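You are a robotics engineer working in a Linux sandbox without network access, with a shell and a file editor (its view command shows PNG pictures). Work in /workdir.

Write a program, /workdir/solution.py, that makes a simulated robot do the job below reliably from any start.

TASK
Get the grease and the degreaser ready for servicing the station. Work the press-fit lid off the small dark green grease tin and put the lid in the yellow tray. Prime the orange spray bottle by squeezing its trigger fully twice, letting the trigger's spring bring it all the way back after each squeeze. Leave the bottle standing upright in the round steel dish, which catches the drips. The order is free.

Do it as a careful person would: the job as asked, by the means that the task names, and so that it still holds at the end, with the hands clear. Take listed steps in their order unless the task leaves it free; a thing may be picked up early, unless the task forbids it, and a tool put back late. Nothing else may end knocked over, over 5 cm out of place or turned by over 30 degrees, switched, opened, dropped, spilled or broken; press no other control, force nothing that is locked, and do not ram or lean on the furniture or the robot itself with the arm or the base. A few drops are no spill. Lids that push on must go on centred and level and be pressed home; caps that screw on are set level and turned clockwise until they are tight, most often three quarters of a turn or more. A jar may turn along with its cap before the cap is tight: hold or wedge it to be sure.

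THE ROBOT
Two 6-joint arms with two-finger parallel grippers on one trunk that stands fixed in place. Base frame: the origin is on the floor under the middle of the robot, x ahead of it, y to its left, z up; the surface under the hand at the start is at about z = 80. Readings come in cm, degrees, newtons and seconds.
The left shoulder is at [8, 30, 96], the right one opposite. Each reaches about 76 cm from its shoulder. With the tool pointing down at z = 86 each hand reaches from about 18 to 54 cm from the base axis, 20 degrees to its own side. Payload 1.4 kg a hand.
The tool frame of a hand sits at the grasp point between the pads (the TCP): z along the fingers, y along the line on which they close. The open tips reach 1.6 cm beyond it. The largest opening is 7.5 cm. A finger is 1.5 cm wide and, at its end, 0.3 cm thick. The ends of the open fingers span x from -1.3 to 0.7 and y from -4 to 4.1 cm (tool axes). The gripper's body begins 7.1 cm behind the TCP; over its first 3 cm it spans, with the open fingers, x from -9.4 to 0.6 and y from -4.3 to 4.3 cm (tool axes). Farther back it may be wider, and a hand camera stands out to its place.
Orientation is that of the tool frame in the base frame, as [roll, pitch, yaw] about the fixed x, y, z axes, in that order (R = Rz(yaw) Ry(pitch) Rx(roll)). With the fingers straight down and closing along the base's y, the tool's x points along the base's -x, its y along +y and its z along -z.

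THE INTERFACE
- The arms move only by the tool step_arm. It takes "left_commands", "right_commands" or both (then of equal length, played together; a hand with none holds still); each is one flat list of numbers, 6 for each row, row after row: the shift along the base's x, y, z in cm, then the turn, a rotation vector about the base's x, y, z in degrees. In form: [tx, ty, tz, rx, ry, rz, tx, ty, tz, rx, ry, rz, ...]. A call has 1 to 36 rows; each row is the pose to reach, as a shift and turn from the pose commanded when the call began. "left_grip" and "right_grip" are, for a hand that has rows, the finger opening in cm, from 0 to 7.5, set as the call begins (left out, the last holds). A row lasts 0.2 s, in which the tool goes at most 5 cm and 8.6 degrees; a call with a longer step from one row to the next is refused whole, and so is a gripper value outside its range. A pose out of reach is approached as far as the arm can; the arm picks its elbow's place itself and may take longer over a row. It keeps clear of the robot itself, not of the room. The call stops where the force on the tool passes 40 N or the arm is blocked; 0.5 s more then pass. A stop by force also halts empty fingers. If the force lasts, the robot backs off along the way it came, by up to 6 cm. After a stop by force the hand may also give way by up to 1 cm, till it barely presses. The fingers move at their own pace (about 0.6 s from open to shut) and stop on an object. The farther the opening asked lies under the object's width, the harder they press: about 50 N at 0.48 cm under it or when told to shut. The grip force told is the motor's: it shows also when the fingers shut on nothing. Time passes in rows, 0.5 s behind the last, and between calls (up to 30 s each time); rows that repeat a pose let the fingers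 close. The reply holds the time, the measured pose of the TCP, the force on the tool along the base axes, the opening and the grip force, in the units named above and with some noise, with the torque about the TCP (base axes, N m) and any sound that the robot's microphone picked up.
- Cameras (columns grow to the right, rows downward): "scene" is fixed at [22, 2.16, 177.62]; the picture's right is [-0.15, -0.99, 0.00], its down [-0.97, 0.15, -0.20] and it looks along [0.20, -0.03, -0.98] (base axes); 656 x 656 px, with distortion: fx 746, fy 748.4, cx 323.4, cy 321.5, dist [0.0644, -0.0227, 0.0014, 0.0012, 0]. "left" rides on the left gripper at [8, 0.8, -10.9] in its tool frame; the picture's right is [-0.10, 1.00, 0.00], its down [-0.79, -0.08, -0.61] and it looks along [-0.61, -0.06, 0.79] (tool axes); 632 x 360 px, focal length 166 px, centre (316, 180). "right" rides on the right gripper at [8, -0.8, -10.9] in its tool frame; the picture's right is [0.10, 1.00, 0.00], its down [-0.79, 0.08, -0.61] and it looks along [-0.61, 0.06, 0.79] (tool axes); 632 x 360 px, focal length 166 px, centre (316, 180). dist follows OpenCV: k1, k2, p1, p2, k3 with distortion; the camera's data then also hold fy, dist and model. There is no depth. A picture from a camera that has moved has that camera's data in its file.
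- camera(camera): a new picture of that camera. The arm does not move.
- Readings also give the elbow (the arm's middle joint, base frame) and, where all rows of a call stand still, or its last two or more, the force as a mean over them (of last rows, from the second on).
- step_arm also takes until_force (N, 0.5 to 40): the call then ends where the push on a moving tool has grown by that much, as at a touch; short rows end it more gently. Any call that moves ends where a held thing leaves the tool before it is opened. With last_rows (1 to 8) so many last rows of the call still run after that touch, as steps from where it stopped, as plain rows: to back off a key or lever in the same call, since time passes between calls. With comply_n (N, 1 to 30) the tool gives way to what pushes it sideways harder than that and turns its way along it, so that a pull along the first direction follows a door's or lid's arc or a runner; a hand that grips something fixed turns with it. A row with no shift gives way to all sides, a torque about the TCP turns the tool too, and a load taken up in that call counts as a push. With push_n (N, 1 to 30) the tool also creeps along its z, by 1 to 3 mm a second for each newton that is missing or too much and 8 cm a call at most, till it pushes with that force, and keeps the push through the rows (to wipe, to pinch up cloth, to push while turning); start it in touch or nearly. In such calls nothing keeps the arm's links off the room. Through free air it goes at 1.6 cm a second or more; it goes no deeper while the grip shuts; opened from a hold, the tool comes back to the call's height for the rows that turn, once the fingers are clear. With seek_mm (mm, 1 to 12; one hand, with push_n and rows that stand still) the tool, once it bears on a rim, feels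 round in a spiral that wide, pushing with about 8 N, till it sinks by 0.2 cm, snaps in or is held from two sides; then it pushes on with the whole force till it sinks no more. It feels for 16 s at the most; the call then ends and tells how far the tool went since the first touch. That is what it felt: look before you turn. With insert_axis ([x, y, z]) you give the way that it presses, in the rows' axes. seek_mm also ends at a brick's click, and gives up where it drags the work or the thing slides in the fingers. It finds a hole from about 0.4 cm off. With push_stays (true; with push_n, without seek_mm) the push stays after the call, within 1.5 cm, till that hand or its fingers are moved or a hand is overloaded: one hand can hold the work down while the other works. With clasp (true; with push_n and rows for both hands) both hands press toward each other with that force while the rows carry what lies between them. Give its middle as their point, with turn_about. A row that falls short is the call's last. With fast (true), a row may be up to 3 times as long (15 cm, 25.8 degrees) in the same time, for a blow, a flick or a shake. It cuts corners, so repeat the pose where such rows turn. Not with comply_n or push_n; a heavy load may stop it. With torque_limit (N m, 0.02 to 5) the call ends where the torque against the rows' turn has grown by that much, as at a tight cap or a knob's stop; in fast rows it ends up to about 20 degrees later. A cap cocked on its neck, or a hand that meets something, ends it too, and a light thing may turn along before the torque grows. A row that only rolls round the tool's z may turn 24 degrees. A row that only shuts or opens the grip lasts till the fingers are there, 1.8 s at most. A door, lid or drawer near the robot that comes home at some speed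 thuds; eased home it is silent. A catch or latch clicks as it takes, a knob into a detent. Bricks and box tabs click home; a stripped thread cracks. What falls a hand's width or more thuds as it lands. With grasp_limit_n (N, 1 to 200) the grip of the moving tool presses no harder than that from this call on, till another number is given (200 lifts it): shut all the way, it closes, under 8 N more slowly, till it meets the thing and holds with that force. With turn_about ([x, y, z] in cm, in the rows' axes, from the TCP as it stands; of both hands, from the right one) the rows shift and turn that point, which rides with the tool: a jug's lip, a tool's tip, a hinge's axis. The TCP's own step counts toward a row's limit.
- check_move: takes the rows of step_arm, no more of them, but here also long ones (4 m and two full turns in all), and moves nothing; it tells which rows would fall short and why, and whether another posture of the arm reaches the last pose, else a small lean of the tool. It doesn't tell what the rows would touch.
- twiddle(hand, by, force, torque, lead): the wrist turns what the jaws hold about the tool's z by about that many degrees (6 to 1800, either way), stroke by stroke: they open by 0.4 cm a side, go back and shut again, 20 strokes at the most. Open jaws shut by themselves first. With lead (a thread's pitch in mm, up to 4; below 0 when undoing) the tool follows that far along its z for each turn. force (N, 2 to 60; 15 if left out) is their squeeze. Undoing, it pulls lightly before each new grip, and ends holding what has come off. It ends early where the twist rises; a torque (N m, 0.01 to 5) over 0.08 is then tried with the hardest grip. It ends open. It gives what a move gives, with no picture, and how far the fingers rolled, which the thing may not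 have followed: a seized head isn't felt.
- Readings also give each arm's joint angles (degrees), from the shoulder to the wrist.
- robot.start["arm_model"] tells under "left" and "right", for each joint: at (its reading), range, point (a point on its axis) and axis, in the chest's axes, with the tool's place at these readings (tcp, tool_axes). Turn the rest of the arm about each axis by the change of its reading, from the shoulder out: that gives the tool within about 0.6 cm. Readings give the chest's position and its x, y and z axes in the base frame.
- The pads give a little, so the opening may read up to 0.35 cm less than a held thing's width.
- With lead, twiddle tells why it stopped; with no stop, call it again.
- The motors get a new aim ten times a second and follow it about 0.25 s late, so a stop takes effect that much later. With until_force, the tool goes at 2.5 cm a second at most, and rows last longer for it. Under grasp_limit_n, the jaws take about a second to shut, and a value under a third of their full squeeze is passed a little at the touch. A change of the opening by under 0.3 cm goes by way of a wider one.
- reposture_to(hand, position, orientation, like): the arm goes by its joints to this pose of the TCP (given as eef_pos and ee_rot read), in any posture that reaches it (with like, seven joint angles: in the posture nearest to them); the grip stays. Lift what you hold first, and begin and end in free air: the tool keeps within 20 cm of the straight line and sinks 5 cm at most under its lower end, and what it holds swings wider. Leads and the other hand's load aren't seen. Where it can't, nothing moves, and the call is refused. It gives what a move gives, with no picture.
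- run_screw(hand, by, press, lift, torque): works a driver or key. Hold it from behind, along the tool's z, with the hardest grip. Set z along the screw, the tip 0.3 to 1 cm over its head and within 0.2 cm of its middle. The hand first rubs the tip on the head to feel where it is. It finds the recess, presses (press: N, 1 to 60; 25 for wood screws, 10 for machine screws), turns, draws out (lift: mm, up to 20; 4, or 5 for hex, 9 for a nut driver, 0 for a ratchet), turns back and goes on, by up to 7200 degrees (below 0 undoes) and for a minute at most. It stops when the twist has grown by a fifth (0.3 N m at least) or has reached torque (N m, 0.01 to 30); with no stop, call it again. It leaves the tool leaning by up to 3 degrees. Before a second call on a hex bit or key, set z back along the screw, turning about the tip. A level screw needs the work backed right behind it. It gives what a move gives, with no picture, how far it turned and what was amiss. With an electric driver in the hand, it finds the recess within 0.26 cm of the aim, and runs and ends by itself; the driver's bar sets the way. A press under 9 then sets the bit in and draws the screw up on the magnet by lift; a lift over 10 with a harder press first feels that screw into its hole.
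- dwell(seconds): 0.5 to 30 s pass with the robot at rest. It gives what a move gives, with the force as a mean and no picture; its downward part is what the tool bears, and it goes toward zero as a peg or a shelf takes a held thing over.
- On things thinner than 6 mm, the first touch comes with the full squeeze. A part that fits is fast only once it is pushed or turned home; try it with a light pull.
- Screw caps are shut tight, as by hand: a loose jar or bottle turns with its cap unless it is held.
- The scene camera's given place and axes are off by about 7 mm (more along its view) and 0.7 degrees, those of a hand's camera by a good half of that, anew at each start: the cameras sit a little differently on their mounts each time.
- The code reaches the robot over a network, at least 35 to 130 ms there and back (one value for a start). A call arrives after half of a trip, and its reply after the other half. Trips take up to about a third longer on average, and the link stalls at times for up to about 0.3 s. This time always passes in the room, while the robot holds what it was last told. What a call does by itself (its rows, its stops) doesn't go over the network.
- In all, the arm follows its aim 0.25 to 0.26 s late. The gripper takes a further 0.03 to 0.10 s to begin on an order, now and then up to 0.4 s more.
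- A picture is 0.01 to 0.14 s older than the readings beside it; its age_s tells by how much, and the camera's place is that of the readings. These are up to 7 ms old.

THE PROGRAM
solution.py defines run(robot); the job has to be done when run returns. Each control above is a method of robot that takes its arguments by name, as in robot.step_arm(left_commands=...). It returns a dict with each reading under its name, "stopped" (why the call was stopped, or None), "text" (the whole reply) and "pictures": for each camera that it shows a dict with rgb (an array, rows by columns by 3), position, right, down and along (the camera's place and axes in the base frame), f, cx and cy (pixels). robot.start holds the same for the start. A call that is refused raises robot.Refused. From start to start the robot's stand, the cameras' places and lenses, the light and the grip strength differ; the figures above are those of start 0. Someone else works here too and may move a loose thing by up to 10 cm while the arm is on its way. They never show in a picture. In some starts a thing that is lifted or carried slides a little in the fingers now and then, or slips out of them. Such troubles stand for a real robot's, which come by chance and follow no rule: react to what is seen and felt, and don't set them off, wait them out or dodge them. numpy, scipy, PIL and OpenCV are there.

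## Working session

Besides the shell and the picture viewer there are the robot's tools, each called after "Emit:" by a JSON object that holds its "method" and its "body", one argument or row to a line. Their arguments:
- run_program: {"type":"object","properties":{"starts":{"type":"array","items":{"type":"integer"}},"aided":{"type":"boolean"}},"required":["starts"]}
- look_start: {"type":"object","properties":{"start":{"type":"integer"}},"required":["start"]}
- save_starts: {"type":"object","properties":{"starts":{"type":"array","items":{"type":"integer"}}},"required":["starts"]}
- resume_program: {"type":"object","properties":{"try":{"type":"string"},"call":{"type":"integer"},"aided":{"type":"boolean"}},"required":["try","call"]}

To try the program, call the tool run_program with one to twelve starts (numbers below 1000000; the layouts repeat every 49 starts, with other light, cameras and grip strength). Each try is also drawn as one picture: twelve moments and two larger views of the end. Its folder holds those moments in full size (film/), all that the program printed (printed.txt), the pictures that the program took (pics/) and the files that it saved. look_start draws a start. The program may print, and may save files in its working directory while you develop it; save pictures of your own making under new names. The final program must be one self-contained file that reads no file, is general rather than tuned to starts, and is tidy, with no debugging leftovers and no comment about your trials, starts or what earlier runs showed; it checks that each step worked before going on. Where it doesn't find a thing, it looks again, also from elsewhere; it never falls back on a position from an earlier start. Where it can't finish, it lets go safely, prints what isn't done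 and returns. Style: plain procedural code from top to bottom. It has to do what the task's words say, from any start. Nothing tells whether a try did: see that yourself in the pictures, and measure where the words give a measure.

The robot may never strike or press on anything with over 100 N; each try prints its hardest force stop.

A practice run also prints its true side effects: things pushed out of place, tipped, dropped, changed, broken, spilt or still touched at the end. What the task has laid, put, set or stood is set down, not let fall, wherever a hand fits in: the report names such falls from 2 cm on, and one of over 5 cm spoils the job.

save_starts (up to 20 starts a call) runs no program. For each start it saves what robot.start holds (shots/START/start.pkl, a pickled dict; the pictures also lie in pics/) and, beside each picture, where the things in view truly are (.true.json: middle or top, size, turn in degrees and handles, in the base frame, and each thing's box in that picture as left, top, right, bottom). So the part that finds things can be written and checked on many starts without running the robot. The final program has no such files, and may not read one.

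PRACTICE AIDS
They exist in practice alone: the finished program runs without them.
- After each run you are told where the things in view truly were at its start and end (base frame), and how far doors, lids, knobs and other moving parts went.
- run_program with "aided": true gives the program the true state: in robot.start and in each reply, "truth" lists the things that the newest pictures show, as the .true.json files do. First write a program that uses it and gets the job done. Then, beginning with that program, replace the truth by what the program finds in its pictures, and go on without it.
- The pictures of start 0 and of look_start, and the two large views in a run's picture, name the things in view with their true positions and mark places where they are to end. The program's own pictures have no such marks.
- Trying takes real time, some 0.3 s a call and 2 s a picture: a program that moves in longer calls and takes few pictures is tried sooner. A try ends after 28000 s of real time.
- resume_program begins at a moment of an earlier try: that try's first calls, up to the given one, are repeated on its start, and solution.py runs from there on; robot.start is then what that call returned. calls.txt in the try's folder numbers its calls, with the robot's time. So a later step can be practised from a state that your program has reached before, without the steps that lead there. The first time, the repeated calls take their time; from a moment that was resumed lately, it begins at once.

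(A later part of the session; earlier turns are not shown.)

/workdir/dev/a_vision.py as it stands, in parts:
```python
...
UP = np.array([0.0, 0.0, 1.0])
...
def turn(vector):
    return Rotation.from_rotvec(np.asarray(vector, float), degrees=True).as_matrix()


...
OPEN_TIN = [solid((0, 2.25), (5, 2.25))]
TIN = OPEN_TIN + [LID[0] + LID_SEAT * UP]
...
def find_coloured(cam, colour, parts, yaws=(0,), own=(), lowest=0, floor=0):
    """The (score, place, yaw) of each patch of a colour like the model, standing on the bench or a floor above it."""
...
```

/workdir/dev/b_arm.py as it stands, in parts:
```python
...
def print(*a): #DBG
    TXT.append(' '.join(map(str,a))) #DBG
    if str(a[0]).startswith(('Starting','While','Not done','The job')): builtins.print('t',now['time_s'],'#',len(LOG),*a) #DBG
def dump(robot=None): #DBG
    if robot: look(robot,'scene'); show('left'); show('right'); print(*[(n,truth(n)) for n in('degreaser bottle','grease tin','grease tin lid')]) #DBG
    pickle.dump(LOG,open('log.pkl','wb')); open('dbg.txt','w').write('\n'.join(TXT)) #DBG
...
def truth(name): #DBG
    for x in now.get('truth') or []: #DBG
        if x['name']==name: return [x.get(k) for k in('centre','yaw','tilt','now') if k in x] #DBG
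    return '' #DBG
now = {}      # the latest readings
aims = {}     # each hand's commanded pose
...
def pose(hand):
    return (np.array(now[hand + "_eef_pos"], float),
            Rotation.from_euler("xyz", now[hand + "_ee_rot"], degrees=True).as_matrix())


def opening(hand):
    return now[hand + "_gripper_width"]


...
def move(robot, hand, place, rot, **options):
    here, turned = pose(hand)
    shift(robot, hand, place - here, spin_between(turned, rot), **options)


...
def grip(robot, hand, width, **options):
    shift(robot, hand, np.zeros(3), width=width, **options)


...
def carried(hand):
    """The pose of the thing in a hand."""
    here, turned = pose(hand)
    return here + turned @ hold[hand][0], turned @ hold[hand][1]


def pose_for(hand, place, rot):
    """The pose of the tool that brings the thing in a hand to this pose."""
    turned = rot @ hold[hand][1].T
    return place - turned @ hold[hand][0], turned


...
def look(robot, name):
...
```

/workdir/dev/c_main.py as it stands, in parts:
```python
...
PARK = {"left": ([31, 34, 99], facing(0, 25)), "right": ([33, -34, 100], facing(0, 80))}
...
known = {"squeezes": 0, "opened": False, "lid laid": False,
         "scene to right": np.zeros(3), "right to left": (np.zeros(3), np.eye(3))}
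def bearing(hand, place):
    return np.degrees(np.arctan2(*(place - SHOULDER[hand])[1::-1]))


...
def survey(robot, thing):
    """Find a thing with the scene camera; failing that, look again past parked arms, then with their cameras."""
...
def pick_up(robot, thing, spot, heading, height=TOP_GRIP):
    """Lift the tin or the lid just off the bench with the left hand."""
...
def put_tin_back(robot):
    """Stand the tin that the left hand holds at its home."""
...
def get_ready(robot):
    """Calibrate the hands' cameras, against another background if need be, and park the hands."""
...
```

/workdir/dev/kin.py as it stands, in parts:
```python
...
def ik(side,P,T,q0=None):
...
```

Emit:
{"method": "resume_program", "body": {
  "try": "049_start134",
  "call": 29
}}

```text
start 134: the program ran to its end; ended at 34 s after 3 calls; force stops 0; side effects: cleaner tipped; cleaner was dropped, not set down; degreaser bottle was let fall 7 cm into its place; picture: runs/051_start134/film.png
truly, at the start (base frame, cm): grease tin middle [53.2, 9.0, 82.5], turned -90.0 degrees; degreaser bottle trigger middle [50.2, -1.1, 98.0], turned to -0.0 degrees (shut 0.0, open 20.0); degreaser bottle middle [50.2, -4.2, 91.2], turned -90.0 degrees; parts dish top [53.0, -21.0, 81.4], turned -90.0 degrees; reject tray middle [51.0, 23.0, 80.6], turned -90.0 degrees; steel parts dish middle [53.0, -21.0, 82.1], turned -90.0 degrees; grease tin lid middle [53.2, 9.0, 84.8], turned -90.0 degrees; spare end cap middle [71.5, 28.7, 80.7], turned -90.0 degrees; wide-bore cylinder body middle [71.6, 35.5, 81.5], turned 82.0 degrees; spare end cap middle [71.5, 23.7, 80.7], turned -90.0 degrees; wide-bore cylinder body middle [71.4, 40.4, 81.5], turned -136.0 degrees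; wide-bore cylinder body middle [71.5, 45.7, 81.5], turned 46.0 degrees; upper coils middle [76.5, 29.9, 81.7], slid to 0.0 (shut 0.0, open 0.8); upper coils middle [76.5, 27.5, 81.7], slid to 0.0 (shut 0.0, open 0.8); coil spring middle [76.5, 29.9, 80.9], turned 153.0 degrees; coil spring middle [76.5, 27.5, 80.9], turned -12.0 degrees
truly, at the end (base frame, cm): grease tin middle [53.2, 9.0, 82.5], turned -90.0 degrees; degreaser bottle trigger middle [65.2, 10.3, 82.1], turned to -0.0 degrees (shut 0.0, open 20.0); degreaser bottle middle [66.5, 3.0, 82.4], turned -15.0 degrees; parts dish top [53.0, -21.0, 81.4], turned -90.0 degrees; grease tin lid middle [53.2, 9.0, 84.8], turned -90.0 degrees; reject tray middle [51.0, 23.0, 80.6], turned -90.0 degrees; steel parts dish middle [53.0, -21.0, 82.1], turned -90.0 degrees; spare end cap middle [71.5, 23.7, 80.7], turned -90.0 degrees; wide-bore cylinder body middle [71.6, 35.5, 81.5], turned 82.0 degrees; wide-bore cylinder body middle [71.4, 40.4, 81.5], turned -136.0 degrees; upper coils middle [76.2, 22.5, 81.7], slid to 0.0 (shut 0.0, open 0.8); spare end cap middle [71.5, 28.7, 80.7], turned -90.0 degrees; red disc part middle [86.0, -20.5, 83.9], turned -90.0 degrees; coil spring middle [76.2, 22.5, 80.9], turned 76.0 degrees
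truly, parts that move: degreaser bottle trigger turns from 0 (shut) to 20 (open) degrees: -0 at the start, -0 to -0 on the way, -0 at the end; upper coils slides from 0 (shut) to 8 (open) mm: 0 at the start, 0 to 0 on the way, 0 at the end
time_s: 34.0
left_eef_pos: [31.52, 34.13, 99.02]
left_ee_rot: [179.4, 25.1, -179.9]
left_force: [-0.6, 0.2, -0.4]
left_torque: [-0.02, 0.04, 0.03]
left_gripper_width: 7.48
left_grip_force: 0.0
left_joint angles: [-10.0, -16.5, 0.0, 117.2, 54.4, 86.4, -9.0]
left_elbow: [0.62, 28.96, 121.24]
right_eef_pos: [50.3, -4.28, 106.78]
right_ee_rot: [83.9, 87.9, 83.8]
right_force: [-0.3, 0.2, -0.4]
right_torque: [-0.01, 0.04, -0.01]
right_gripper_width: 0.0
right_grip_force: 0.2
right_joint angles: [42.8, 12.0, 0.0, 117.0, -39.3, 132.9, 1.9]
right_elbow: [11.51, -25.02, 121.97]
right joints allow a turn about the tool's z of: [110.0, -120.0]
chest position: [-0.01, -0.0, 96.01]
chest axes: [[1.0, 0.0, 0.0], [0.0, 1.0, 0.0], [0.0, 0.0, 1.0]]
stopped in row 6 (right hand): the held thing left the tool; the commanded pose is now the measured one
```

```bash
cd /workdir; python - <<'E'
import cv2,numpy as np
ims=[cv2.imread(p) for p in ['runs/049_start134/pics/028_right.png','runs/049_start134/pics/031_right.png','runs/049_start133/pics/135_left.png','runs/049_start133/pics/137_left.png']]
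ims=[cv2.resize(i[60:300,166:466],None,fx=2.1,fy=2.1,interpolation=cv2.INTER_CUBIC) for i in ims]
cv2.imwrite('z.png',np.vstack([np.hstack(ims[:2]),np.hstack(ims[2:])]))
E
cat > solution.py <<'E'
def run(robot):
    print([l for l in robot.start['text'].split('\n') if not l.startswith('chest') and 'elbow' not in l])
    for c in ('scene','left','right'): robot.camera(camera=c)
E
```

```text
(no output)
```

View /workdir/z.png

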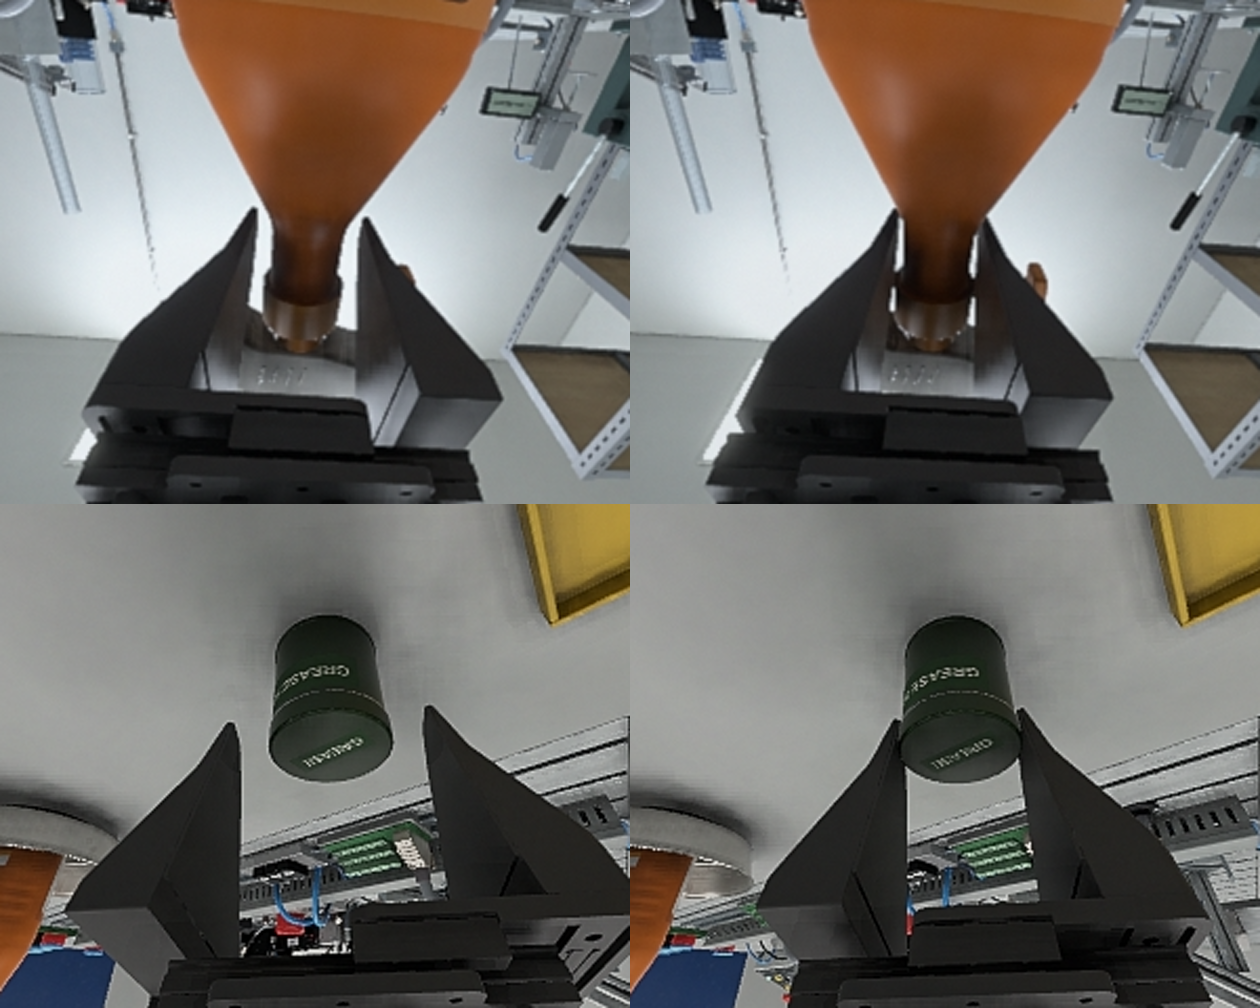

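Emit:
{"method": "resume_program", "body": {
  "try": "049_start134",
  "call": 28
}}

```text
start 134: the program ran to its end; ended at 32 s after 3 calls; force stops 0; side effects: cleaner is still touched; picture: runs/052_start134/film.png
truly, at the start (base frame, cm): grease tin middle [53.2, 9.0, 82.5], turned -90.0 degrees; degreaser bottle trigger middle [50.2, -1.1, 98.0], turned to -0.0 degrees (shut 0.0, open 20.0); degreaser bottle middle [50.2, -4.2, 91.2], turned -90.0 degrees; parts dish top [53.0, -21.0, 81.4], turned -90.0 degrees; reject tray middle [51.0, 23.0, 80.6], turned -90.0 degrees; steel parts dish middle [53.0, -21.0, 82.1], turned -90.0 degrees; grease tin lid middle [53.2, 9.0, 84.8], turned -90.0 degrees; spare end cap middle [71.5, 28.7, 80.7], turned -90.0 degrees; wide-bore cylinder body middle [71.6, 35.5, 81.5], turned 82.0 degrees; spare end cap middle [71.5, 23.7, 80.7], turned -90.0 degrees; wide-bore cylinder body middle [71.4, 40.4, 81.5], turned -136.0 degrees; wide-bore cylinder body middle [71.5, 45.7, 81.5], turned 46.0 degrees; upper coils middle [76.5, 29.9, 81.7], slid to 0.0 (shut 0.0, open 0.8); upper coils middle [76.5, 27.5, 81.7], slid to 0.0 (shut 0.0, open 0.8); coil spring middle [76.5, 29.9, 80.9], turned 153.0 degrees; coil spring middle [76.5, 27.5, 80.9], turned -12.0 degrees
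truly, at the end (base frame, cm): grease tin middle [53.2, 9.0, 82.5], turned -90.0 degrees; degreaser bottle trigger middle [49.6, -1.3, 98.0], turned to -0.0 degrees (shut 0.0, open 20.0); degreaser bottle middle [49.4, -4.8, 91.3], turned -89.0 degrees; parts dish top [53.0, -21.0, 81.4], turned -90.0 degrees; grease tin lid middle [53.2, 9.0, 84.8], turned -90.0 degrees; steel parts dish middle [53.0, -21.0, 82.1], turned -90.0 degrees; reject tray middle [51.0, 23.0, 80.6], turned -90.0 degrees; spare end cap middle [71.5, 23.7, 80.7], turned -90.0 degrees; upper coils middle [76.2, 22.5, 81.7], slid to 0.0 (shut 0.0, open 0.8); coil spring middle [76.2, 22.5, 80.9], turned 76.0 degrees; red disc part middle [86.0, -20.5, 83.9], turned -90.0 degrees; upper coils middle [76.7, 25.0, 81.7], slid to 0.0 (shut 0.0, open 0.8); spare end cap middle [71.5, 28.7, 80.7], turned -90.0 degrees; coil spring middle [76.7, 25.0, 80.9], turned -173.0 degrees; wide-bore cylinder body middle [71.6, 35.5, 81.5], turned 82.0 degrees; tray of spare parts middle [76.5, 26.2, 80.6], turned -90.0 degrees
truly, parts that move: degreaser bottle trigger turns from 0 (shut) to 20 (open) degrees: -0 at the start, -0 to -0 on the way, -0 at the end; upper coils slides from 0 (shut) to 8 (open) mm: 0 at the start, 0 to 0 on the way, 0 at the end
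['time_s: 31.4', 'left_eef_pos: [31.51, 34.13, 99.03]', 'left_ee_rot: [179.5, 25.1, -179.9]', 'left_force: [1.1, 0.2, 0.4]', 'left_torque: [0.0, 0.01, 0.07]', 'left_gripper_width: 7.48', 'left_grip_force: 0.0', 'left_joint angles: [-10.0, -16.5, 0.0, 117.2, 54.4, 86.4, -9.0]', 'right_eef_pos: [48.87, -5.29, 95.79]', 'right_ee_rot: [-149.1, 80.2, -149.0]', 'right_force: [1.2, 1.6, -6.9]', 'right_torque: [0.14, -0.06, -0.01]', 'right_gripper_width: 3.25', 'right_grip_force: 32.7', 'right_joint angles: [42.9, 19.8, 0.0, 125.8, -44.2, 132.6, 2.7]', "right joints allow a turn about the tool's z of: [110.0, -120.0]"]
```

Emit:
{"method": "resume_program", "body": {
  "try": "049_start133",
  "call": 120
}}

```text
start 133: the program ran to its end; ended at 144 s after 3 calls; force stops 0; side effects: none; picture: runs/053_start133/film.png
truly, at the start (base frame, cm): grease tin middle [53.2, 14.0, 82.5], turned -90.0 degrees; degreaser bottle trigger middle [50.2, 3.9, 98.0], turned to -0.0 degrees (shut 0.0, open 20.0); degreaser bottle middle [50.2, 0.8, 91.2], turned -90.0 degrees; parts dish top [53.0, -16.0, 81.4], turned -90.0 degrees; reject tray middle [51.0, 28.0, 80.6], turned -90.0 degrees; steel parts dish middle [53.0, -16.0, 82.1], turned -90.0 degrees; grease tin lid middle [53.2, 14.0, 84.8], turned -90.0 degrees; spare end cap middle [71.5, 28.7, 80.7], turned -90.0 degrees; spare end cap middle [71.5, 33.7, 80.7], turned -90.0 degrees; wide-bore cylinder body middle [71.6, 40.5, 81.5], turned 82.0 degrees; wide-bore cylinder body middle [71.4, 45.4, 81.5], turned -136.0 degrees; upper coils middle [76.2, 27.5, 81.7], slid to 0.0 (shut 0.0, open 0.8); coil spring middle [76.2, 27.5, 80.9], turned 76.0 degrees; upper coils middle [76.5,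 32.5, 81.7], slid to 0.0 (shut 0.0, open 0.8); upper coils middle [76.7, 30.0, 81.7], slid to 0.0 (shut 0.0, open 0.8); coil spring middle [76.5, 32.5, 80.9], turned -12.0 degrees
truly, at the end (base frame, cm): grease tin middle [53.0, 16.4, 83.2], turned -86.0 degrees; degreaser bottle trigger middle [52.2, -11.9, 99.4], turned to -0.0 degrees (shut 0.0, open 20.0); degreaser bottle middle [52.6, -14.9, 92.6], turned -83.0 degrees; grease tin lid middle [53.1, 15.4, 85.3], turned -86.0 degrees; reject tray middle [51.0, 28.0, 80.6], turned -90.0 degrees; spare end cap middle [71.5, 28.7, 80.7], turned -90.0 degrees; spare end cap middle [71.5, 33.7, 80.7], turned -90.0 degrees; upper coils middle [76.2, 27.5, 81.7], slid to 0.0 (shut 0.0, open 0.8); coil spring middle [76.2, 27.5, 80.9], turned 76.0 degrees; steel parts dish middle [53.0, -16.0, 82.1], turned -90.0 degrees; upper coils middle [76.7, 30.0, 81.7], slid to 0.0 (shut 0.0, open 0.8); coil spring middle [76.7, 30.0, 80.9], turned -173.0 degrees; tray of spare parts middle [76.5, 31.2, 80.6], turned -90.0 degrees; upper coils middle [76.5, 32.5, 81.7], slid to 0.0 (shut 0.0, open 0.8); coil spring middle [76.5, 32.5, 80.9], turned -12.0 degrees; upper coils middle [76.5, 34.9, 81.7], slid to 0.0 (shut 0.0, open 0.8)
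truly, parts that move: degreaser bottle trigger turns from 0 (shut) to 20 (open) degrees: -0 at the start, -0 to 20 on the way, -0 at the end; upper coils slides from 0 (shut) to 8 (open) mm: 0 at the start, 0 to 0 on the way, 0 at the end; spring feeder slide slides from 0 (shut) to 66 (open) mm: 0 at the start, 0 to 0 on the way, 0 at the end
['time_s: 143.1', 'left_eef_pos: [52.54, 16.37, 89.07]', 'left_ee_rot: [-148.3, 25.0, 164.1]', 'left_force: [4.4, -1.1, -0.7]', 'left_torque: [0.11, 0.03, 0.02]', 'left_gripper_width: 4.77', 'left_grip_force: 0.5', 'left_joint angles: [5.7, 43.1, 0.0, 70.9, 47.2, 54.5, -11.4]', 'right_eef_pos: [29.91, -14.4, 97.93]', 'right_ee_rot: [179.4, 69.7, -136.3]', 'right_force: [-2.4, -1.7, -1.3]', 'right_torque: [0.01, 0.05, -0.03]', 'right_gripper_width: 7.46', 'right_grip_force: 0.0', 'right_joint angles: [22.6, -45.4, 0.0, 158.2, -1.2, 69.7, -7.6]', "left joints allow a turn about the tool's z of: [110.0, -130.0]"]
```

```bash
cd /workdir/dev; cat a_vision.py b_arm.py c_main.py > ../solution.py; cat >> ../solution.py <<'E'
def run(robot):
    now.update(robot.start)
    aims.update({hand: pose(hand) for hand in PARK})
    get_ready(robot)
    spot,_=survey(robot,"tin")
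    pick_up(robot,"tin",spot,bearing("left",spot)-10)
    home,rot=known["left home"]
    known["left home"]=home,turn(55*UP)@rot
    put_tin_back(robot)
    for h in ("left","right"):
        print("Not done",[(round(j['at']),j['range']) for j in robot.start['arm_model'][h]['joints']] if 'joints' in robot.start['arm_model'][h] else robot.start['arm_model'][h])
    dump()
E
cat kin.py | head -50; cat t_reach.py | head -30
```

```text
import numpy as np, pickle
from scipy.spatial.transform import Rotation as Rot
from scipy.optimize import least_squares
S=pickle.load(open('/workdir/shots/0/start.pkl','rb'))
M=S['arm_model']; CH=np.array([0,0,96.])
IDX=[0,1,3,4,5,6]
def fk(side,q,links=False):
    m=M[side]; R=np.eye(3); t=np.zeros(3); pts=[]
    for k,i in enumerate(IDX):
        a=np.array(m['axis'][i]); p=np.array(m['point'][i])
        pts.append(R@p+t+CH)
        r=Rot.from_rotvec(a/np.linalg.norm(a)*np.radians(q[k]-m['at'][i])).as_matrix()
        t=t+R@(p-r@p); R=R@r
    P=R@np.array(m['tcp'])+t+CH; T=R@np.array(m['tool_axes']).T
    return (P,T,pts) if links else (P,T)
def ik(side,P,T,q0=None):
    m=M[side]; lo=np.array([m['range'][i][0] for i in IDX]); hi=np.array([m['range'][i][1] for i in IDX])
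    def res(q):
        p,t=fk(side,q); return np.r_[p-P,Rot.from_matrix(t@T.T).as_rotvec()*20]
    best=None
    for s in ([q0] if q0 is not None else [[0,26,92,30,90,0],[0,26,92,30,90,90],[0,26,92,30,90,-90]]):
        r=least_squares(res,np.clip(s,lo+1,hi-1),bounds=(lo,hi),max_nfev=40)
        if best is None or r.cost<best.cost: best=r
        if best.cost<1e-4: break
    return best.x,np.sqrt(2*best.cost)
def ori(az,tilt):
    return Rot.from_euler('z',az,degrees=True).as_matrix()@Rot.from_euler('y',-tilt,degrees=True).as_matrix()@np.diag([-1,1,-1.])
if __name__=='__main__':
    np.set_printoptions(precision=1,suppress=True)
    for side in M:
        m=M[side]; T=np.array(m['tool_axes']).T
        for i in IDX: print(side,i,T.T@(np.array(m['point'][i])-m['tcp']))
    for P in [(45.2,-4,97.5),(55.2,-4,97.5),(50,1,97.5),(45,-9,97.5),(48,-26,98.5),(58,-21,98.5),(38,-26,98.5),(35,-9,97.5)]:
        for tilt in (90,75,60):
            print(P,tilt,*ik('right',np.array(P),ori(0,tilt)))
from kin import *
np.set_printoptions(precision=0,suppress=True,linewidth=200)
def turn(v): return Rot.from_rotvec(np.asarray(v,float),degrees=True).as_matrix()
def tg(place,rot,az,tilt,h,depth,back=0):
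    tool=rot@ori(az,tilt); return place+h*rot[:,2]-(1.6-depth+back)*tool[:,2],tool
def ok(side,P,T):
    q,e=ik(side,P,T); return e<.05,q
for x in (40,48,53,58,63,68):
  for y in (-6,4,14,22):
    T=np.array([x,y,80.]); a=np.degrees(np.arctan2(y-30,x-6)); b=np.degrees(np.arctan2(y+30,x-6))
    tl=next((t for t in range(10,65,5) if ok('left',*tg(T,np.eye(3),a,t,4,0))[0] and ok('left',*tg(T,np.eye(3),a,t,4,0,8))[0]),None)
    out=[]
    for th in (0,15,25):
        hr=b; R=turn([0,0,hr])@turn([0,th,0]); W=T+[0,0,7]
        l=ok('left',*tg(W,R,-90,max(tl or 60,25),4,0)); r=ok('right',*tg(W,R,0,85,1.7,.9))
        out.append(f"th{th} L{l[1] if l[0] else '--'} R{r[1] if r[0] else '--'}")
    print(x,y,round(a),round(b),tl,*out)
```

Emit:
{"method": "run_program", "body": {
  "starts": [133]
}}

```text
start 133: the program ran to its end; ended at 48 s after 41 calls; force stops 0; side effects: none; picture: runs/054_start133/film.png
truly, at the start (base frame, cm): grease tin middle [53.2, 14.0, 82.5], turned -90.0 degrees; degreaser bottle trigger middle [50.2, 3.9, 98.0], turned to -0.0 degrees (shut 0.0, open 20.0); degreaser bottle middle [50.2, 0.8, 91.2], turned -90.0 degrees; parts dish top [53.0, -16.0, 81.4], turned -90.0 degrees; reject tray middle [51.0, 28.0, 80.6], turned -90.0 degrees; steel parts dish middle [53.0, -16.0, 82.1], turned -90.0 degrees; grease tin lid middle [53.2, 14.0, 84.8], turned -90.0 degrees; spare end cap middle [71.5, 28.7, 80.7], turned -90.0 degrees; spare end cap middle [71.5, 33.7, 80.7], turned -90.0 degrees; wide-bore cylinder body middle [71.6, 40.5, 81.5], turned 82.0 degrees; wide-bore cylinder body middle [71.4, 45.4, 81.5], turned -136.0 degrees; upper coils middle [76.2, 27.5, 81.7], slid to 0.0 (shut 0.0, open 0.8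); coil spring middle [76.2, 27.5, 80.9], turned 76.0 degrees; upper coils middle [76.5, 32.5, 81.7], slid to 0.0 (shut 0.0, open 0.8); upper coils middle [76.7, 30.0, 81.7], slid to 0.0 (shut 0.0, open 0.8); coil spring middle [76.5, 32.5, 80.9], turned -12.0 degrees
truly, at the end (base frame, cm): grease tin middle [53.6, 13.7, 82.5], turned -33.0 degrees; degreaser bottle trigger middle [50.2, 3.9, 98.0], turned to -0.0 degrees (shut 0.0, open 20.0); degreaser bottle middle [50.2, 0.8, 91.2], turned -90.0 degrees; parts dish top [53.0, -16.0, 81.4], turned -90.0 degrees; reject tray middle [51.0, 28.0, 80.6], turned -90.0 degrees; steel parts dish middle [53.0, -16.0, 82.1], turned -90.0 degrees; grease tin lid middle [53.6, 13.7, 84.8], turned -33.0 degrees; spare end cap middle [71.5, 33.7, 80.7], turned -90.0 degrees
truly, parts that move: degreaser bottle trigger turns from 0 (shut) to 20 (open) degrees: -0 at the start, -0 to -0 on the way, -0 at the end; upper coils slides from 0 (shut) to 8 (open) mm: 0 at the start, 0 to 0 on the way, 0 at the end
t 48.0 # 9 Not done {'at': [-0.29, 26.6, 0.0, 93.16, 59.93, 90.28, -0.27], 'range': [[-148.0, 173.0], [-88.0, 118.0], [0.0, 0.0], [2.0, 175.0], [-88.0, 88.0], [2.0, 178.0], [-118.0, 118.0]], 'point': [[6.0, 30.0, -4.09], [8.0, 30.01, 0.0], [8.0, 30.01, 0.0], [19.82, 30.07, 23.61], [44.07, 30.19, 16.65], [48.06, 30.21, 9.28], [44.13, 30.21, 5.72]], 'axis': [[0.0, 0.0, -1.0], [-0.005, 1.0, 0.0], [0.0, 0.0, 0.0], [-0.005, 1.0, 0.0], [-0.005, 1.0, 0.0], [1.0, 0.005, 0.0055], [-0.0055, -0.0049, 1.0]], 'slides': [False, False, False, False, False, False, False], 'tcp': [39.8, 30.27, -7.4], 'tool_axes': [[-1.0, -0.0002, -0.0055], [-0.0002, 1.0, 0.0049], [0.0055, 0.0049, -1.0]]}
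t 48.0 # 9 Not done {'at': [0.3, 26.77, 0.0, 93.24, 59.8, 90.27, -0.3], 'range': [[-148.0, 173.0], [-88.0, 118.0], [0.0, 0.0], [2.0, 175.0], [-88.0, 88.0], [2.0, 178.0], [-118.0, 118.0]], 'point': [[6.0, -30.0, -4.09], [8.0, -29.99, 0.0], [8.0, -29.99, 0.0], [19.89, -29.92, 23.57], [44.11, -29.8, 16.51], [48.08, -29.78, 9.13], [44.14, -29.81, 5.58]], 'axis': [[0.0, 0.0, 1.0], [-0.0053, 1.0, 0.0], [0.0, 0.0, 0.0], [-0.0053, 1.0, 0.0], [-0.0053, 1.0, 0.0], [-1.0, -0.0053, -0.0033], [0.0034, -0.0046, -1.0]], 'slides': [False, False, False, False, False, False, False], 'tcp': [39.79, -29.92, -7.53], 'tool_axes': [[-0.9999, -0.0105, -0.0033], [-0.0105, 0.9999, -0.0047], [0.0034, -0.0046, -1.0]]}
```

```bash
cd /workdir/dev; cat a_vision.py b_arm.py c_main.py > ../solution.py; cat >> ../solution.py <<'E'
def run(robot):
    now.update(robot.start)
    aims.update({hand: pose(hand) for hand in PARK})
    get_ready(robot)
    spot,_=survey(robot,"tin")
    pick_up(robot,"tin",spot,bearing("left",spot))
    p,r=carried("left"); tool=pose("left")[1]
    move(robot,"left",*pose_for("left",p+3*UP+[-6,3,0],turn(-55*tool[:,1])@r),pace=1.5)
    for n in (40,10,6,4,3,2,1.5,1):
        grip(robot,"left",0,grasp_limit_n=n,rest=7); look(robot,"left"); look(robot,"scene")
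        print("Not done",n,now["left_grip_force"],opening("left"),truth("grease tin"),truth("grease tin lid"))
    dump()
E
```

```text
(no output)
```

Emit:
{"method": "run_program", "body": {
  "starts": [133],
  "aided": true
}}

```text
start 133: the program ran to its end; ended at 52 s after 49 calls; force stops 0; side effects: grease tin tipped; grease tin was pushed out of place; grease tin/lid is still touched; picture: runs/055_start133/film.png
truly, at the start (base frame, cm): grease tin middle [53.2, 14.0, 82.5], turned -90.0 degrees; degreaser bottle trigger middle [50.2, 3.9, 98.0], turned to -0.0 degrees (shut 0.0, open 20.0); degreaser bottle middle [50.2, 0.8, 91.2], turned -90.0 degrees; parts dish top [53.0, -16.0, 81.4], turned -90.0 degrees; reject tray middle [51.0, 28.0, 80.6], turned -90.0 degrees; steel parts dish middle [53.0, -16.0, 82.1], turned -90.0 degrees; grease tin lid middle [53.2, 14.0, 84.8], turned -90.0 degrees; spare end cap middle [71.5, 28.7, 80.7], turned -90.0 degrees; spare end cap middle [71.5, 33.7, 80.7], turned -90.0 degrees; wide-bore cylinder body middle [71.6, 40.5, 81.5], turned 82.0 degrees; wide-bore cylinder body middle [71.4, 45.4, 81.5], turned -136.0 degrees; upper coils middle [76.2, 27.5, 81.7], slid to 0.0 (shut 0.0, open 0.8); coil spring middle [76.2, 27.5, 80.9], turned 76.0 degrees; upper coils middle [76.5, 32.5, 81.7], slid to 0.0 (shut 0.0, open 0.8); upper coils middle [76.7, 30.0, 81.7], slid to 0.0 (shut 0.0, open 0.8); coil spring middle [76.5, 32.5, 80.9], turned -12.0 degrees
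truly, at the end (base frame, cm): grease tin middle [44.3, 17.6, 84.8], turned -99.0 degrees; degreaser bottle trigger middle [50.2, 3.9, 98.0], turned to -0.0 degrees (shut 0.0, open 20.0); degreaser bottle middle [50.2, 0.8, 91.2], turned -90.0 degrees; parts dish top [53.0, -16.0, 81.4], turned -90.0 degrees; grease tin lid middle [42.6, 18.2, 86.2], turned -99.0 degrees; reject tray middle [51.0, 28.0, 80.6], turned -90.0 degrees; spare end cap middle [71.5, 28.7, 80.7], turned -90.0 degrees; steel parts dish middle [53.0, -16.0, 82.1], turned -90.0 degrees; spare end cap middle [71.5, 33.7, 80.7], turned -90.0 degrees; upper coils middle [76.2, 27.5, 81.7], slid to 0.0 (shut 0.0, open 0.8); coil spring middle [76.2, 27.5, 80.9], turned 76.0 degrees; upper coils middle [76.7, 30.0, 81.7], slid to 0.0 (shut 0.0, open 0.8); coil spring middle [76.7, 30.0, 80.9], turned -173.0 degrees; tray of spare parts middle [76.5, 31.2, 80.6], turned -90.0 degrees; wide-bore cylinder body middle [71.6, 40.5, 81.5], turned 82.0 degrees; upper coils middle [76.5, 32.5, 81.7], slid to 0.0 (shut 0.0, open 0.8)
truly, parts that move: degreaser bottle trigger turns from 0 (shut) to 20 (open) degrees: -0 at the start, -0 to -0 on the way, -0 at the end; upper coils slides from 0 (shut) to 8 (open) mm: 0 at the start, 0 to 0 on the way, 0 at the end
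t 34.2 # 9 Not done 40 39.2 4.61 [[44.5, 17.5, 85.1], -99.0, 53] [[42.8, 18.1, 86.5], -99.0, 53]
t 36.6 # 11 Not done 10 12.2 4.63 [[44.5, 17.5, 85.1], -99.0, 53] [[42.7, 18.1, 86.5], -99.0, 53]
t 39.1 # 13 Not done 6 5.4 4.67 [[44.4, 17.5, 85.1], -99.0, 53] [[42.7, 18.1, 86.5], -99.0, 53]
t 41.6 # 15 Not done 4 5.3 4.67 [[44.4, 17.6, 85.1], -99.0, 53] [[42.7, 18.2, 86.5], -99.0, 53]
t 44.1 # 17 Not done 3 5.2 4.67 [[44.4, 17.6, 85.1], -99.0, 53] [[42.7, 18.2, 86.4], -99.0, 53]
t 46.6 # 19 Not done 2 5.7 4.67 [[44.4, 17.6, 85.1], -99.0, 53] [[42.7, 18.2, 86.4], -99.0, 53]
t 49.1 # 21 Not done 1.5 5.0 4.67 [[44.5, 17.6, 85.1], -99.0, 54] [[42.8, 18.2, 86.5], -99.0, 54]
t 51.5 # 23 Not done 1 4.9 4.67 [[44.3, 17.6, 84.8], -99.0, 53] [[42.6, 18.2, 86.2], -99.0, 53]
```

```bash
cd /workdir/dev; grep -n -B12 'slipped' ../runs/043_start116/dbg.txt | cut -c1-200 | tail -14; cat > t_fall.py <<'E'
from kin import *
np.set_printoptions(precision=0,suppress=True,linewidth=200)
exec(open('a_vision.py').read())
SH=np.array([6,30,0.])
def facing(h,t): return turn([0,0,h])@turn([0,-t,0])@np.diag([-1.,1,-1])
def bearing(p): return np.degrees(np.arctan2(*(p-SH)[1::-1]))
def ttr(p): return np.clip(20+2.2*(np.linalg.norm((p-SH)[:2])-51),20,50)
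def from_above(m,rot,k=0.35):
    x0,aside,f=facing(bearing(m),ttr(m)).T
    x,y,z=(f-k*(rot[:,2]@aside)*aside)@rot
    h,t=np.degrees([np.arctan2(y,x),np.arctan2(np.hypot(x,y),-z)])
    if (rot@facing(h,t))[:,0]@x0<-0.3: h,t=h+180,-t
    return h,t
def cg(place,rot,h,t,back=0):
    tool=rot@facing(h,t); return place+4.5*rot[:,2]-(1.6-0.3+back)*tool[:,2],tool
def low(P,T):
    pts=np.array([[8,.8,-10.9],[-9.4,4.3,-7.1],[-9.4,-4.3,-7.1],[0,3,1.6],[0,-3,1.6]])@T.T+P
    return pts[0,2]-80,pts[1:3,2].min()-80,pts[3:,2].min()-80
for m in ([48,4],[53,14],[58,9],[55,20],[62,2],[66,12],[45,10]):
    m=np.r_[m,82.3]; out=[]
    for d in range(-180,180,30):
        rot=turn((bearing(m)+d+180)*UP)@turn([0,90,0]); place=m-2.6*rot[:,2]
        h,t=from_above(m,rot); a=[ik('left',*cg(place,rot,h,t,b)) for b in (0,7.5)]
        l=low(*cg(place,rot,h,t))
        out.append(f"{d}:T{t:.0f} e{max(e for q,e in a):.1f} r{a[0][0][5]:.0f} c{l[0]:.0f},{l[1]:.0f},{l[2]:.1f}")
    print(m,round(ttr(m)),' | '.join(out))
E
python t_fall.py
```

```text
212-mv r 263.2 n 1 by [0. 0. 0.] [-0.3  0.1 -0. ] lag [ 0.4  0.1  0.9  0.2 -0.8  0.2] p [46.63 10.52 88.81] q [42.2, 35.4, 108.7, -33.3, 76.7, -15.2] w 4.32
213-   gap 0.05 [1.5, -2.0, -4.7] 4.57 4.32
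214-mv l 264.4 n 3 by [0.13 0.49 0.86] [-0.2 -0.   0.1] lag [ 0.1  0.2  1.8 -2.1 -1.2  0.2] p [49.05 11.89 89.82] q [11.5, 36.2, 81.5, 41.0, 54.1, -9.4] w 4.57
215-mv r 265.2 n 1 by [0. 0. 0.] [-0.7  0.2 -0. ] lag [ 0.3 -0.1  0.4 -0.9 -0.5  0.1] p [46.77 10.76 89.3 ] q [42.3, 35.2, 108.0, -33.0, 76.8, -15.0] w 4.32
216-   gap 0.13 [2.0, -3.0, -2.9] 4.57 4.32
217-mv l 266.5 n 3 by [0.13 0.49 0.86] [-0.2 -0.1  0.3] lag [ 0.1  0.2  2.1 -2.2 -1.2  0.5] p [49.2  12.32 90.39] q [10.9, 36.1, 80.4, 42.4, 53.9, -9.9] w 4.57
218-mv r 267.4 n 1 by [0. 0. 0.] [-0.9  0.5 -0.1] lag [ 0.1 -0.4 -0.2 -1.8  0.1 -0.2] p [46.91 11.   89.91] q [42.4, 34.8, 107.0, -31.7, 76.6, -15.1] w 4.32
219-   gap 0.20 [-0.9, -2.9, -4.5] 4.57 4.32
220-mv l 268.6 n 3 by [0.13 0.49 0.86] [-0.  -0.2  0.2] lag [ 0.2  0.3  2.2 -2.1 -1.6  0.8] p [49.25 12.68 91.14] q [10.4, 35.9, 78.9, 44.6, 53.5, -10.6] w 4.57
221-mv r 269.4 n 1 by [0. 0. 0.] [-1.1  0.7 -0.3] lag [ 0.  -0.8 -1.  -2.8  1.3 -0.9] p [47.02 11.44 90.71] q [42.6, 34.5, 105.5, -30.1, 76.7, -15.5] w 4.32
222-   gap 0.21 [1.6, -2.2, -5.4] 4.57 4.32
223-mv l 271.1 n 3 by [0.13 0.49 0.86] [ 0.2 -0.3  0.2] lag [-0.1 -0.1  1.1 -0.8 -1.4 -0.1] p [49.65 13.59 93.16] q [8.9, 34.9, 76.3, 47.6, 52.5, -10.7] w 0.0
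224:Starting a step anew: the tin slipped out of the left hand
[48.  4. 82.] 20 -180:T110 e0.0 r-0 c11,13,2.0 | -150:T102 e0.0 r26 c12,11,1.0 | -120:T85 e0.0 r49 c14,7,0.7 | -90:T71 e0.0 r74 c15,5,1.0 | -60:T-65 e0.0 r-63 c10,13,1.6 | -30:T-68 e0.0 r-31 c11,14,2.0 | 0:T-70 e0.0 r-0 c11,13,2.0 | 30:T-68 e0.0 r31 c11,14,2.0 | 60:T-65 e0.0 r63 c10,13,1.6 | 90:T71 e0.0 r-74 c16,5,1.0 | 120:T85 e0.0 r-49 c14,7,0.7 | 150:T102 e0.0 r-26 c12,11,1.0
[53. 14. 82.] 20 -180:T110 e0.0 r-0 c11,13,2.0 | -150:T102 e0.0 r27 c12,11,1.0 | -120:T85 e0.0 r49 c14,7,0.7 | -90:T71 e0.0 r74 c15,5,1.0 | -60:T-65 e0.0 r-63 c10,13,1.6 | -30:T-68 e0.0 r-31 c11,14,2.0 | 0:T-70 e0.0 r-0 c11,13,2.0 | 30:T-68 e0.0 r31 c11,14,2.0 | 60:T-65 e0.0 r63 c10,13,1.6 | 90:T71 e0.0 r-74 c16,5,1.0 | 120:T85 e0.0 r-49 c14,7,0.7 | 150:T102 e0.0 r-27 c12,11,1.0
[58.  9. 82.] 31 -180:T121 e0.0 r-0 c9,14,2.0 | -150:T111 e0.0 r31 c10,11,0.7 | -120:T90 e0.0 r54 c12,7,0.3 | -90:T71 e0.0 r77 c14,4,0.5 | -60:T-60 e0.0 r-64 c9,12,1.1 | -30:T-58 e0.0 r-31 c8,14,1.7 | 0:T-59 e0.0 r-0 c9,14,2.0 | 30:T-58 e0.0 r31 c8,14,1.7 | 60:T-60 e0.0 r64 c8,12,1.1 | 90:T71 e0.0 r-77 c15,4,0.5 | 120:T90 e0.0 r-54 c13,7,0.3 | 150:T111 e0.0 r-31 c10,11,0.7
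[55. 20. 82.] 20 -180:T110 e0.0 r-0 c11,13,2.0 | -150:T102 e0.0 r27 c12,11,1.0 | -120:T85 e0.0 r49 c14,7,0.7 | -90:T71 e0.0 r75 c15,5,1.0 | -60:T-65 e0.0 r-63 c10,13,1.6 | -30:T-68 e0.0 r-31 c11,14,2.0 | 0:T-70 e0.0 r-0 c11,13,2.0 | 30:T-68 e0.0 r31 c11,14,2.0 | 60:T-65 e0.0 r63 c10,13,1.6 | 90:T71 e0.0 r-75 c16,5,1.0 | 120:T85 e0.0 r-49 c14,7,0.7 | 150:T102 e0.0 r-27 c12,11,1.0
[62.  2. 82.] 46 -180:T136 e0.0 r-0 c5,15,2.1 | -150:T122 e0.0 r39 c7,10,0.3 | -120:T95 e0.0 r61 c9,5,-0.1 | -90:T71 e0.0 r80 c12,3,-0.0 | -60:T-54 e0.0 r-67 c7,10,0.4 | -30:T-46 e0.0 r-34 c6,13,1.2 | 0:T-44 e0.0 r-0 c5,15,2.1 | 30:T-46 e0.0 r34 c5,13,1.2 | 60:T-54 e0.0 r67 c6,10,0.4 | 90:T71 e0.0 r-80 c13,3,-0.0 | 120:T95 e0.0 r-61 c11,5,-0.1 | 150:T122 e0.0 r-39 c8,10,0.3
[66. 12. 82.] 46 -180:T136 e0.0 r-0 c5,15,2.1 | -150:T122 e0.0 r39 c7,10,0.3 | -120:T95 e0.0 r61 c9,5,-0.1 | -90:T71 e0.0 r80 c12,3,-0.0 | -60:T-54 e0.0 r-67 c7,10,0.4 | -30:T-46 e0.0 r-34 c6,13,1.2 | 0:T-44 e0.0 r-0 c5,15,2.1 | 30:T-46 e0.0 r34 c5,13,1.2 | 60:T-54 e0.0 r67 c6,10,0.4 | 90:T71 e0.0 r-80 c13,3,-0.0 | 120:T95 e0.0 r-61 c11,5,-0.1 | 150:T122 e0.0 r-39 c8,10,0.3
[45. 10. 82.] 20 -180:T110 e0.0 r-0 c11,13,2.0 | -150:T102 e0.0 r26 c12,11,1.0 | -120:T85 e0.0 r47 c14,7,0.7 | -90:T71 e0.0 r72 c15,5,1.0 | -60:T-65 e0.0 r-64 c10,13,1.6 | -30:T-68 e0.0 r-31 c11,14,2.0 | 0:T-70 e0.0 r-0 c11,13,2.0 | 30:T-68 e0.0 r31 c11,14,2.0 | 60:T-65 e0.0 r64 c10,13,1.6 | 90:T71 e0.0 r-72 c16,5,1.0 | 120:T85 e0.0 r-47 c14,7,0.7 | 150:T102 e0.0 r-26 c12,11,1.0
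```

```bash
cd /workdir/dev; ls ../shots | tr '\n' ' '; cat > t_fallv.py <<'E'
import json,glob,pickle,sys
exec(open('a_vision.py').read())
np.set_printoptions(precision=2,suppress=True,linewidth=200)
FALLEN=[(OPEN_TIN[0]*[1.02,1.02,1.03]-2.6*UP)@turn([0,90,0]).T+2.3*UP]
def load(p):
    j=json.load(open(p+'.json')); cam={k:(np.array(v) if isinstance(v,list) else v) for k,v in j.items()}
    cam['rgb']=cv2.imread(p+'.png')[...,::-1].copy(); return cam
def rep(n,cam):
    f=lambda fs:' '.join('%.2f %s %d'%(s,p[:2],y) for s,p,y in fs if s>.4)
    print(n,'up',f(find_coloured(cam,'green',TIN)),'| lying',f(find_coloured(cam,'green',FALLEN,range(0,180,15))))
if __name__=='__main__':
    print(open('../runs/049_start133/pics/161_scene.json').read()[:600])
    for n in (161,174,262): rep(n,load(f'../runs/049_start133/pics/{n}_scene'))
    for r in sorted(glob.glob('../runs/049_*')+glob.glob('../runs/04[34]_*')): rep(r[-3:],load(r+'/pics/007_scene'))
E
python t_fallv.py; python - <<'E'
import cv2,numpy as np
a=cv2.imread('/workdir/runs/049_start133/pics/161_scene.png'); b=cv2.imread('/workdir/runs/049_start133/pics/167_left.png')
print(a.shape)
cv2.imwrite('/workdir/z.png',np.hstack([cv2.resize(a[150:300,250:400],(540,540),interpolation=cv2.INTER_CUBIC),cv2.resize(b[90:270,200:420],(660,540),interpolation=cv2.INTER_CUBIC)]))
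E
```

```text
0 1 10 11 12 13 14 15 16 17 18 19 2 20 21 22 23 24 25 26 27 28 29 3 30 31 32 33 34 35 36 37 38 39 4 5 6 7 8 9 {"position": [24.65, -20.83, 170.95], "right": [0.8081, -0.5891, 0.0], "down": [-0.5469, -0.7503, -0.3713], "along": [0.2187, 0.3, -0.9285], "f": 682.5, "cx": 323.4, "cy": 321.5, "fy": 684.8, "dist": [0.0644, -0.0227, 0.0014, 0.0012, 0], "model": "radial", "age_s": 0.106}
161 up 0.46 [74.01  3.04] 0 0.57 [55.1  18.37] 0 | lying 0.76 [73.82  4.  ] 88 0.98 [55.67 19.16] 152
174 up 0.46 [74.    3.05] 0 0.58 [55.1  18.37] 0 | lying 0.75 [73.82  4.  ] 90 0.98 [55.47 19.16] 150
262 up 0.46 [74.    3.04] 0 0.58 [55.12 18.38] 0 | lying 0.76 [73.82  4.  ] 88 0.98 [55.49 19.17] 150
108 up 0.62 [ 74.68 -35.56] 0 0.61 [74.62  5.33] 0 1.00 [55.03 13.23] 0 | lying 0.80 [ 74.94 -35.66] 88 0.74 [74.89  3.49] 90 0.62 [55.27 13.42] 56
109 up 0.56 [74.54 -0.99] 0 0.48 [ 74.71 -40.61] 0 1.00 [54.93  9.96] 0 | lying 0.72 [75.06 -0.48] 90 0.94 [55.22  9.99] 19
110 up 0.50 [ 67.23 -39.96] 0 0.59 [67.42 -1.59] 0 1.00 [48.01  9.19] 0 | lying 0.86 [ 67.72 -39.85] 90 0.75 [67.71 -1.09] 92 0.74 [48.06  9.21] 9
111 up 0.50 [ 71.54 -44.77] 0 0.46 [71.81 -3.9 ] 0 0.99 [52.24  4.08] 0 | lying 0.63 [ 71.65 -44.71] -10 0.90 [71.92 -4.96] 88 0.71 [52.2   4.03] 157
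112 up 0.49 [ 69.59 -44.68] 0 0.54 [69.01 -4.7 ] 0 1.00 [49.15  4.31] 0 | lying 0.71 [ 69.67 -44.63] -10 0.90 [69.28 -4.56] 90 0.70 [49.08  4.27] 148
113 up 1.00 [57.39  9.74] 0 | lying 0.87 [57.65 10.  ] 35
114 up 0.56 [ 73.08 -34.32] 0 0.55 [73.32  6.78] 0 1.00 [53.81 14.75] 0 | lying 0.64 [ 73.16 -34.64] 8 0.74 [73.6   4.55] 90 0.62 [54.05 14.74] 64
115 up 0.49 [ 71.17 -40.43] 0 0.49 [71.73 -0.26] 0 1.00 [52.55  7.97] 0 | lying 0.72 [ 71.26 -40.85] 90 0.78 [71.82 -1.19] 92 0.73 [52.61  7.75] -2
116 up 0.63 [ 68.26 -39.32] 0 0.58 [68.36  0.88] 0 1.00 [48.88  9.18] 0 | lying 0.69 [ 68.33 -39.83] 88 0.71 [68.64 -0.74] 90 0.62 [49.11  9.17] 71
117 up 0.49 [ 73.3  -45.45] 0 0.48 [73.79 -1.98] 0 1.00 [53.86  3.76] 0 | lying 0.77 [ 73.32 -45.96] 90 0.75 [73.61 -6.51] 90 0.80 [54.15  3.74] -8
116 up 0.63 [ 68.26 -39.32] 0 0.58 [68.37  0.88] 0 1.00 [48.88  9.18] 0 | lying 0.69 [ 68.33 -39.83] 88 0.72 [68.64 -0.74] 90 0.62 [49.11  9.17] 71
118 up 0.54 [ 68.57 -46.62] 0 0.52 [68.68 -4.93] 0 1.00 [48.76  3.15] 0 | lying 0.62 [ 68.67 -46.94] 83 0.67 [68.58 -2.97] 94 0.72 [48.82  3.13] 171
119 up 1.00 [57.53  9.22] 0 | lying 0.81 [57.6   9.24] 13
120 up 0.50 [72.16  1.45] 0 1.00 [53.12 12.46] 0 | lying 0.75 [72.77  2.09] 92 0.95 [53.39 12.72] 43
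121 up 0.53 [ 72.19 -39.6 ] 0 0.56 [71.19 -1.82] 0 1.00 [52.19  8.47] 0 | lying 0.81 [ 72.28 -39.89] 90 0.75 [71.68 -1.33] 92 0.67 [52.24  8.47] 9
122 up 0.49 [ 66.54 -39.32] 0 0.50 [66.86  0.98] 0 1.00 [47.39  9.12] 0 | lying 0.69 [ 66.65 -39.75] 90 0.89 [66.77  0.03] 90 0.67 [47.36  9.09] 159
123 up 0.49 [ 73.23 -45.86] 0 0.53 [72.94 -7.37] 0 1.00 [53.26  3.13] 0 | lying 0.78 [ 73.33 -46.16] 90 0.71 [73.04 -6.89] 90 0.72 [53.32  3.12] 2
124 up 0.63 [ 65.43 -44.63] 0 0.60 [65.6  -3.88] 0 1.00 [46.24  4.13] 0 | lying 0.72 [ 65.69 -44.93] 88 0.74 [65.87 -5.91] 90 0.63 [46.27  4.33] 160
125 up 1.00 [58.16  8.55] 0 | lying 0.81 [58.24  8.56] 11
126 up 0.59 [71.36  2.98] 0 1.00 [52.12 13.32] 0 0.57 [ 72.36 -31.34] 0 | lying 0.75 [71.65  3.49] 92 0.70 [52.37 13.36] 35 0.90 [ 71.95 -31.91] 90
132 up 1.00 [57.26  8.46] 0 | lying 0.82 [57.53  8.5 ] 32
133 up 0.46 [74.    3.03] 0 1.00 [54.19 14.02] 0 | lying 0.76 [73.81  3.79] 90 0.92 [54.46 14.3 ] 49
134 up 0.52 [ 72.99 -38.35] 0 0.53 [72.56 -0.81] 0 1.00 [53.37  9.67] 0 | lying 0.77 [ 73.09 -38.84] 90 0.75 [72.85 -0.23] 90 0.61 [53.53  9.67] 10
135 up 1.00 [57.7   8.17] 0 | lying 0.71 [57.95  7.99] 25
136 up 0.51 [ 72.29 -34.59] 0 0.56 [71.8   3.35] 0 1.00 [52.64 14.1 ] 0 | lying 0.81 [ 72.39 -35.08] 88 0.74 [72.3   3.85] 90 0.66 [52.89 13.72] 34
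137 up 0.49 [ 70.42 -38.64] 0 0.48 [69.12  1.1 ] 0 1.00 [50.95  8.76] 0 | lying 0.82 [ 70.24 -38.94] 88 0.78 [69.95 -0.62] 94 0.82 [51.24  8.75] 2
138 up 1.00 [59.47 10.48] 0 | lying 0.70 [59.72 10.31] 26
139 up 0.58 [ 73.23 -35.51] 0 0.55 [72.98  5.12] 0 1.00 [53.58 13.08] 0 | lying 0.68 [ 73.51 -36.32] 90 0.70 [73.06  7.09] 92 0.64 [53.82 13.07] 69
140 up 0.53 [70.9  -1.99] 0 0.42 [ 72.12 -39.53] 0 1.00 [52.41  8.62] 0 | lying 0.76 [71.73 -1.49] 88 0.91 [ 72.15 -39.92] 90 0.77 [52.49  8.64] 6
141 up 1.00 [55.41 10.26] 0 | lying 0.70 [55.47 10.28] 11
142 up 0.57 [71.16 -1.51] 0 0.57 [ 71.01 -38.65] 0 1.00 [51.9   9.44] 0 | lying 0.74 [71.25 -0.9 ] 90 0.79 [ 70.9  -36.72] 96 0.64 [51.95  9.27] 20
143 up 0.50 [ 73.12 -39.19] 0 0.45 [71.77  1.15] 0 1.00 [53.    8.92] 0 | lying 0.78 [ 73.16 -39.7 ] 90 0.76 [72.6  -0.58] 90 0.85 [53.29  8.91] -8
(656, 656, 3)
```

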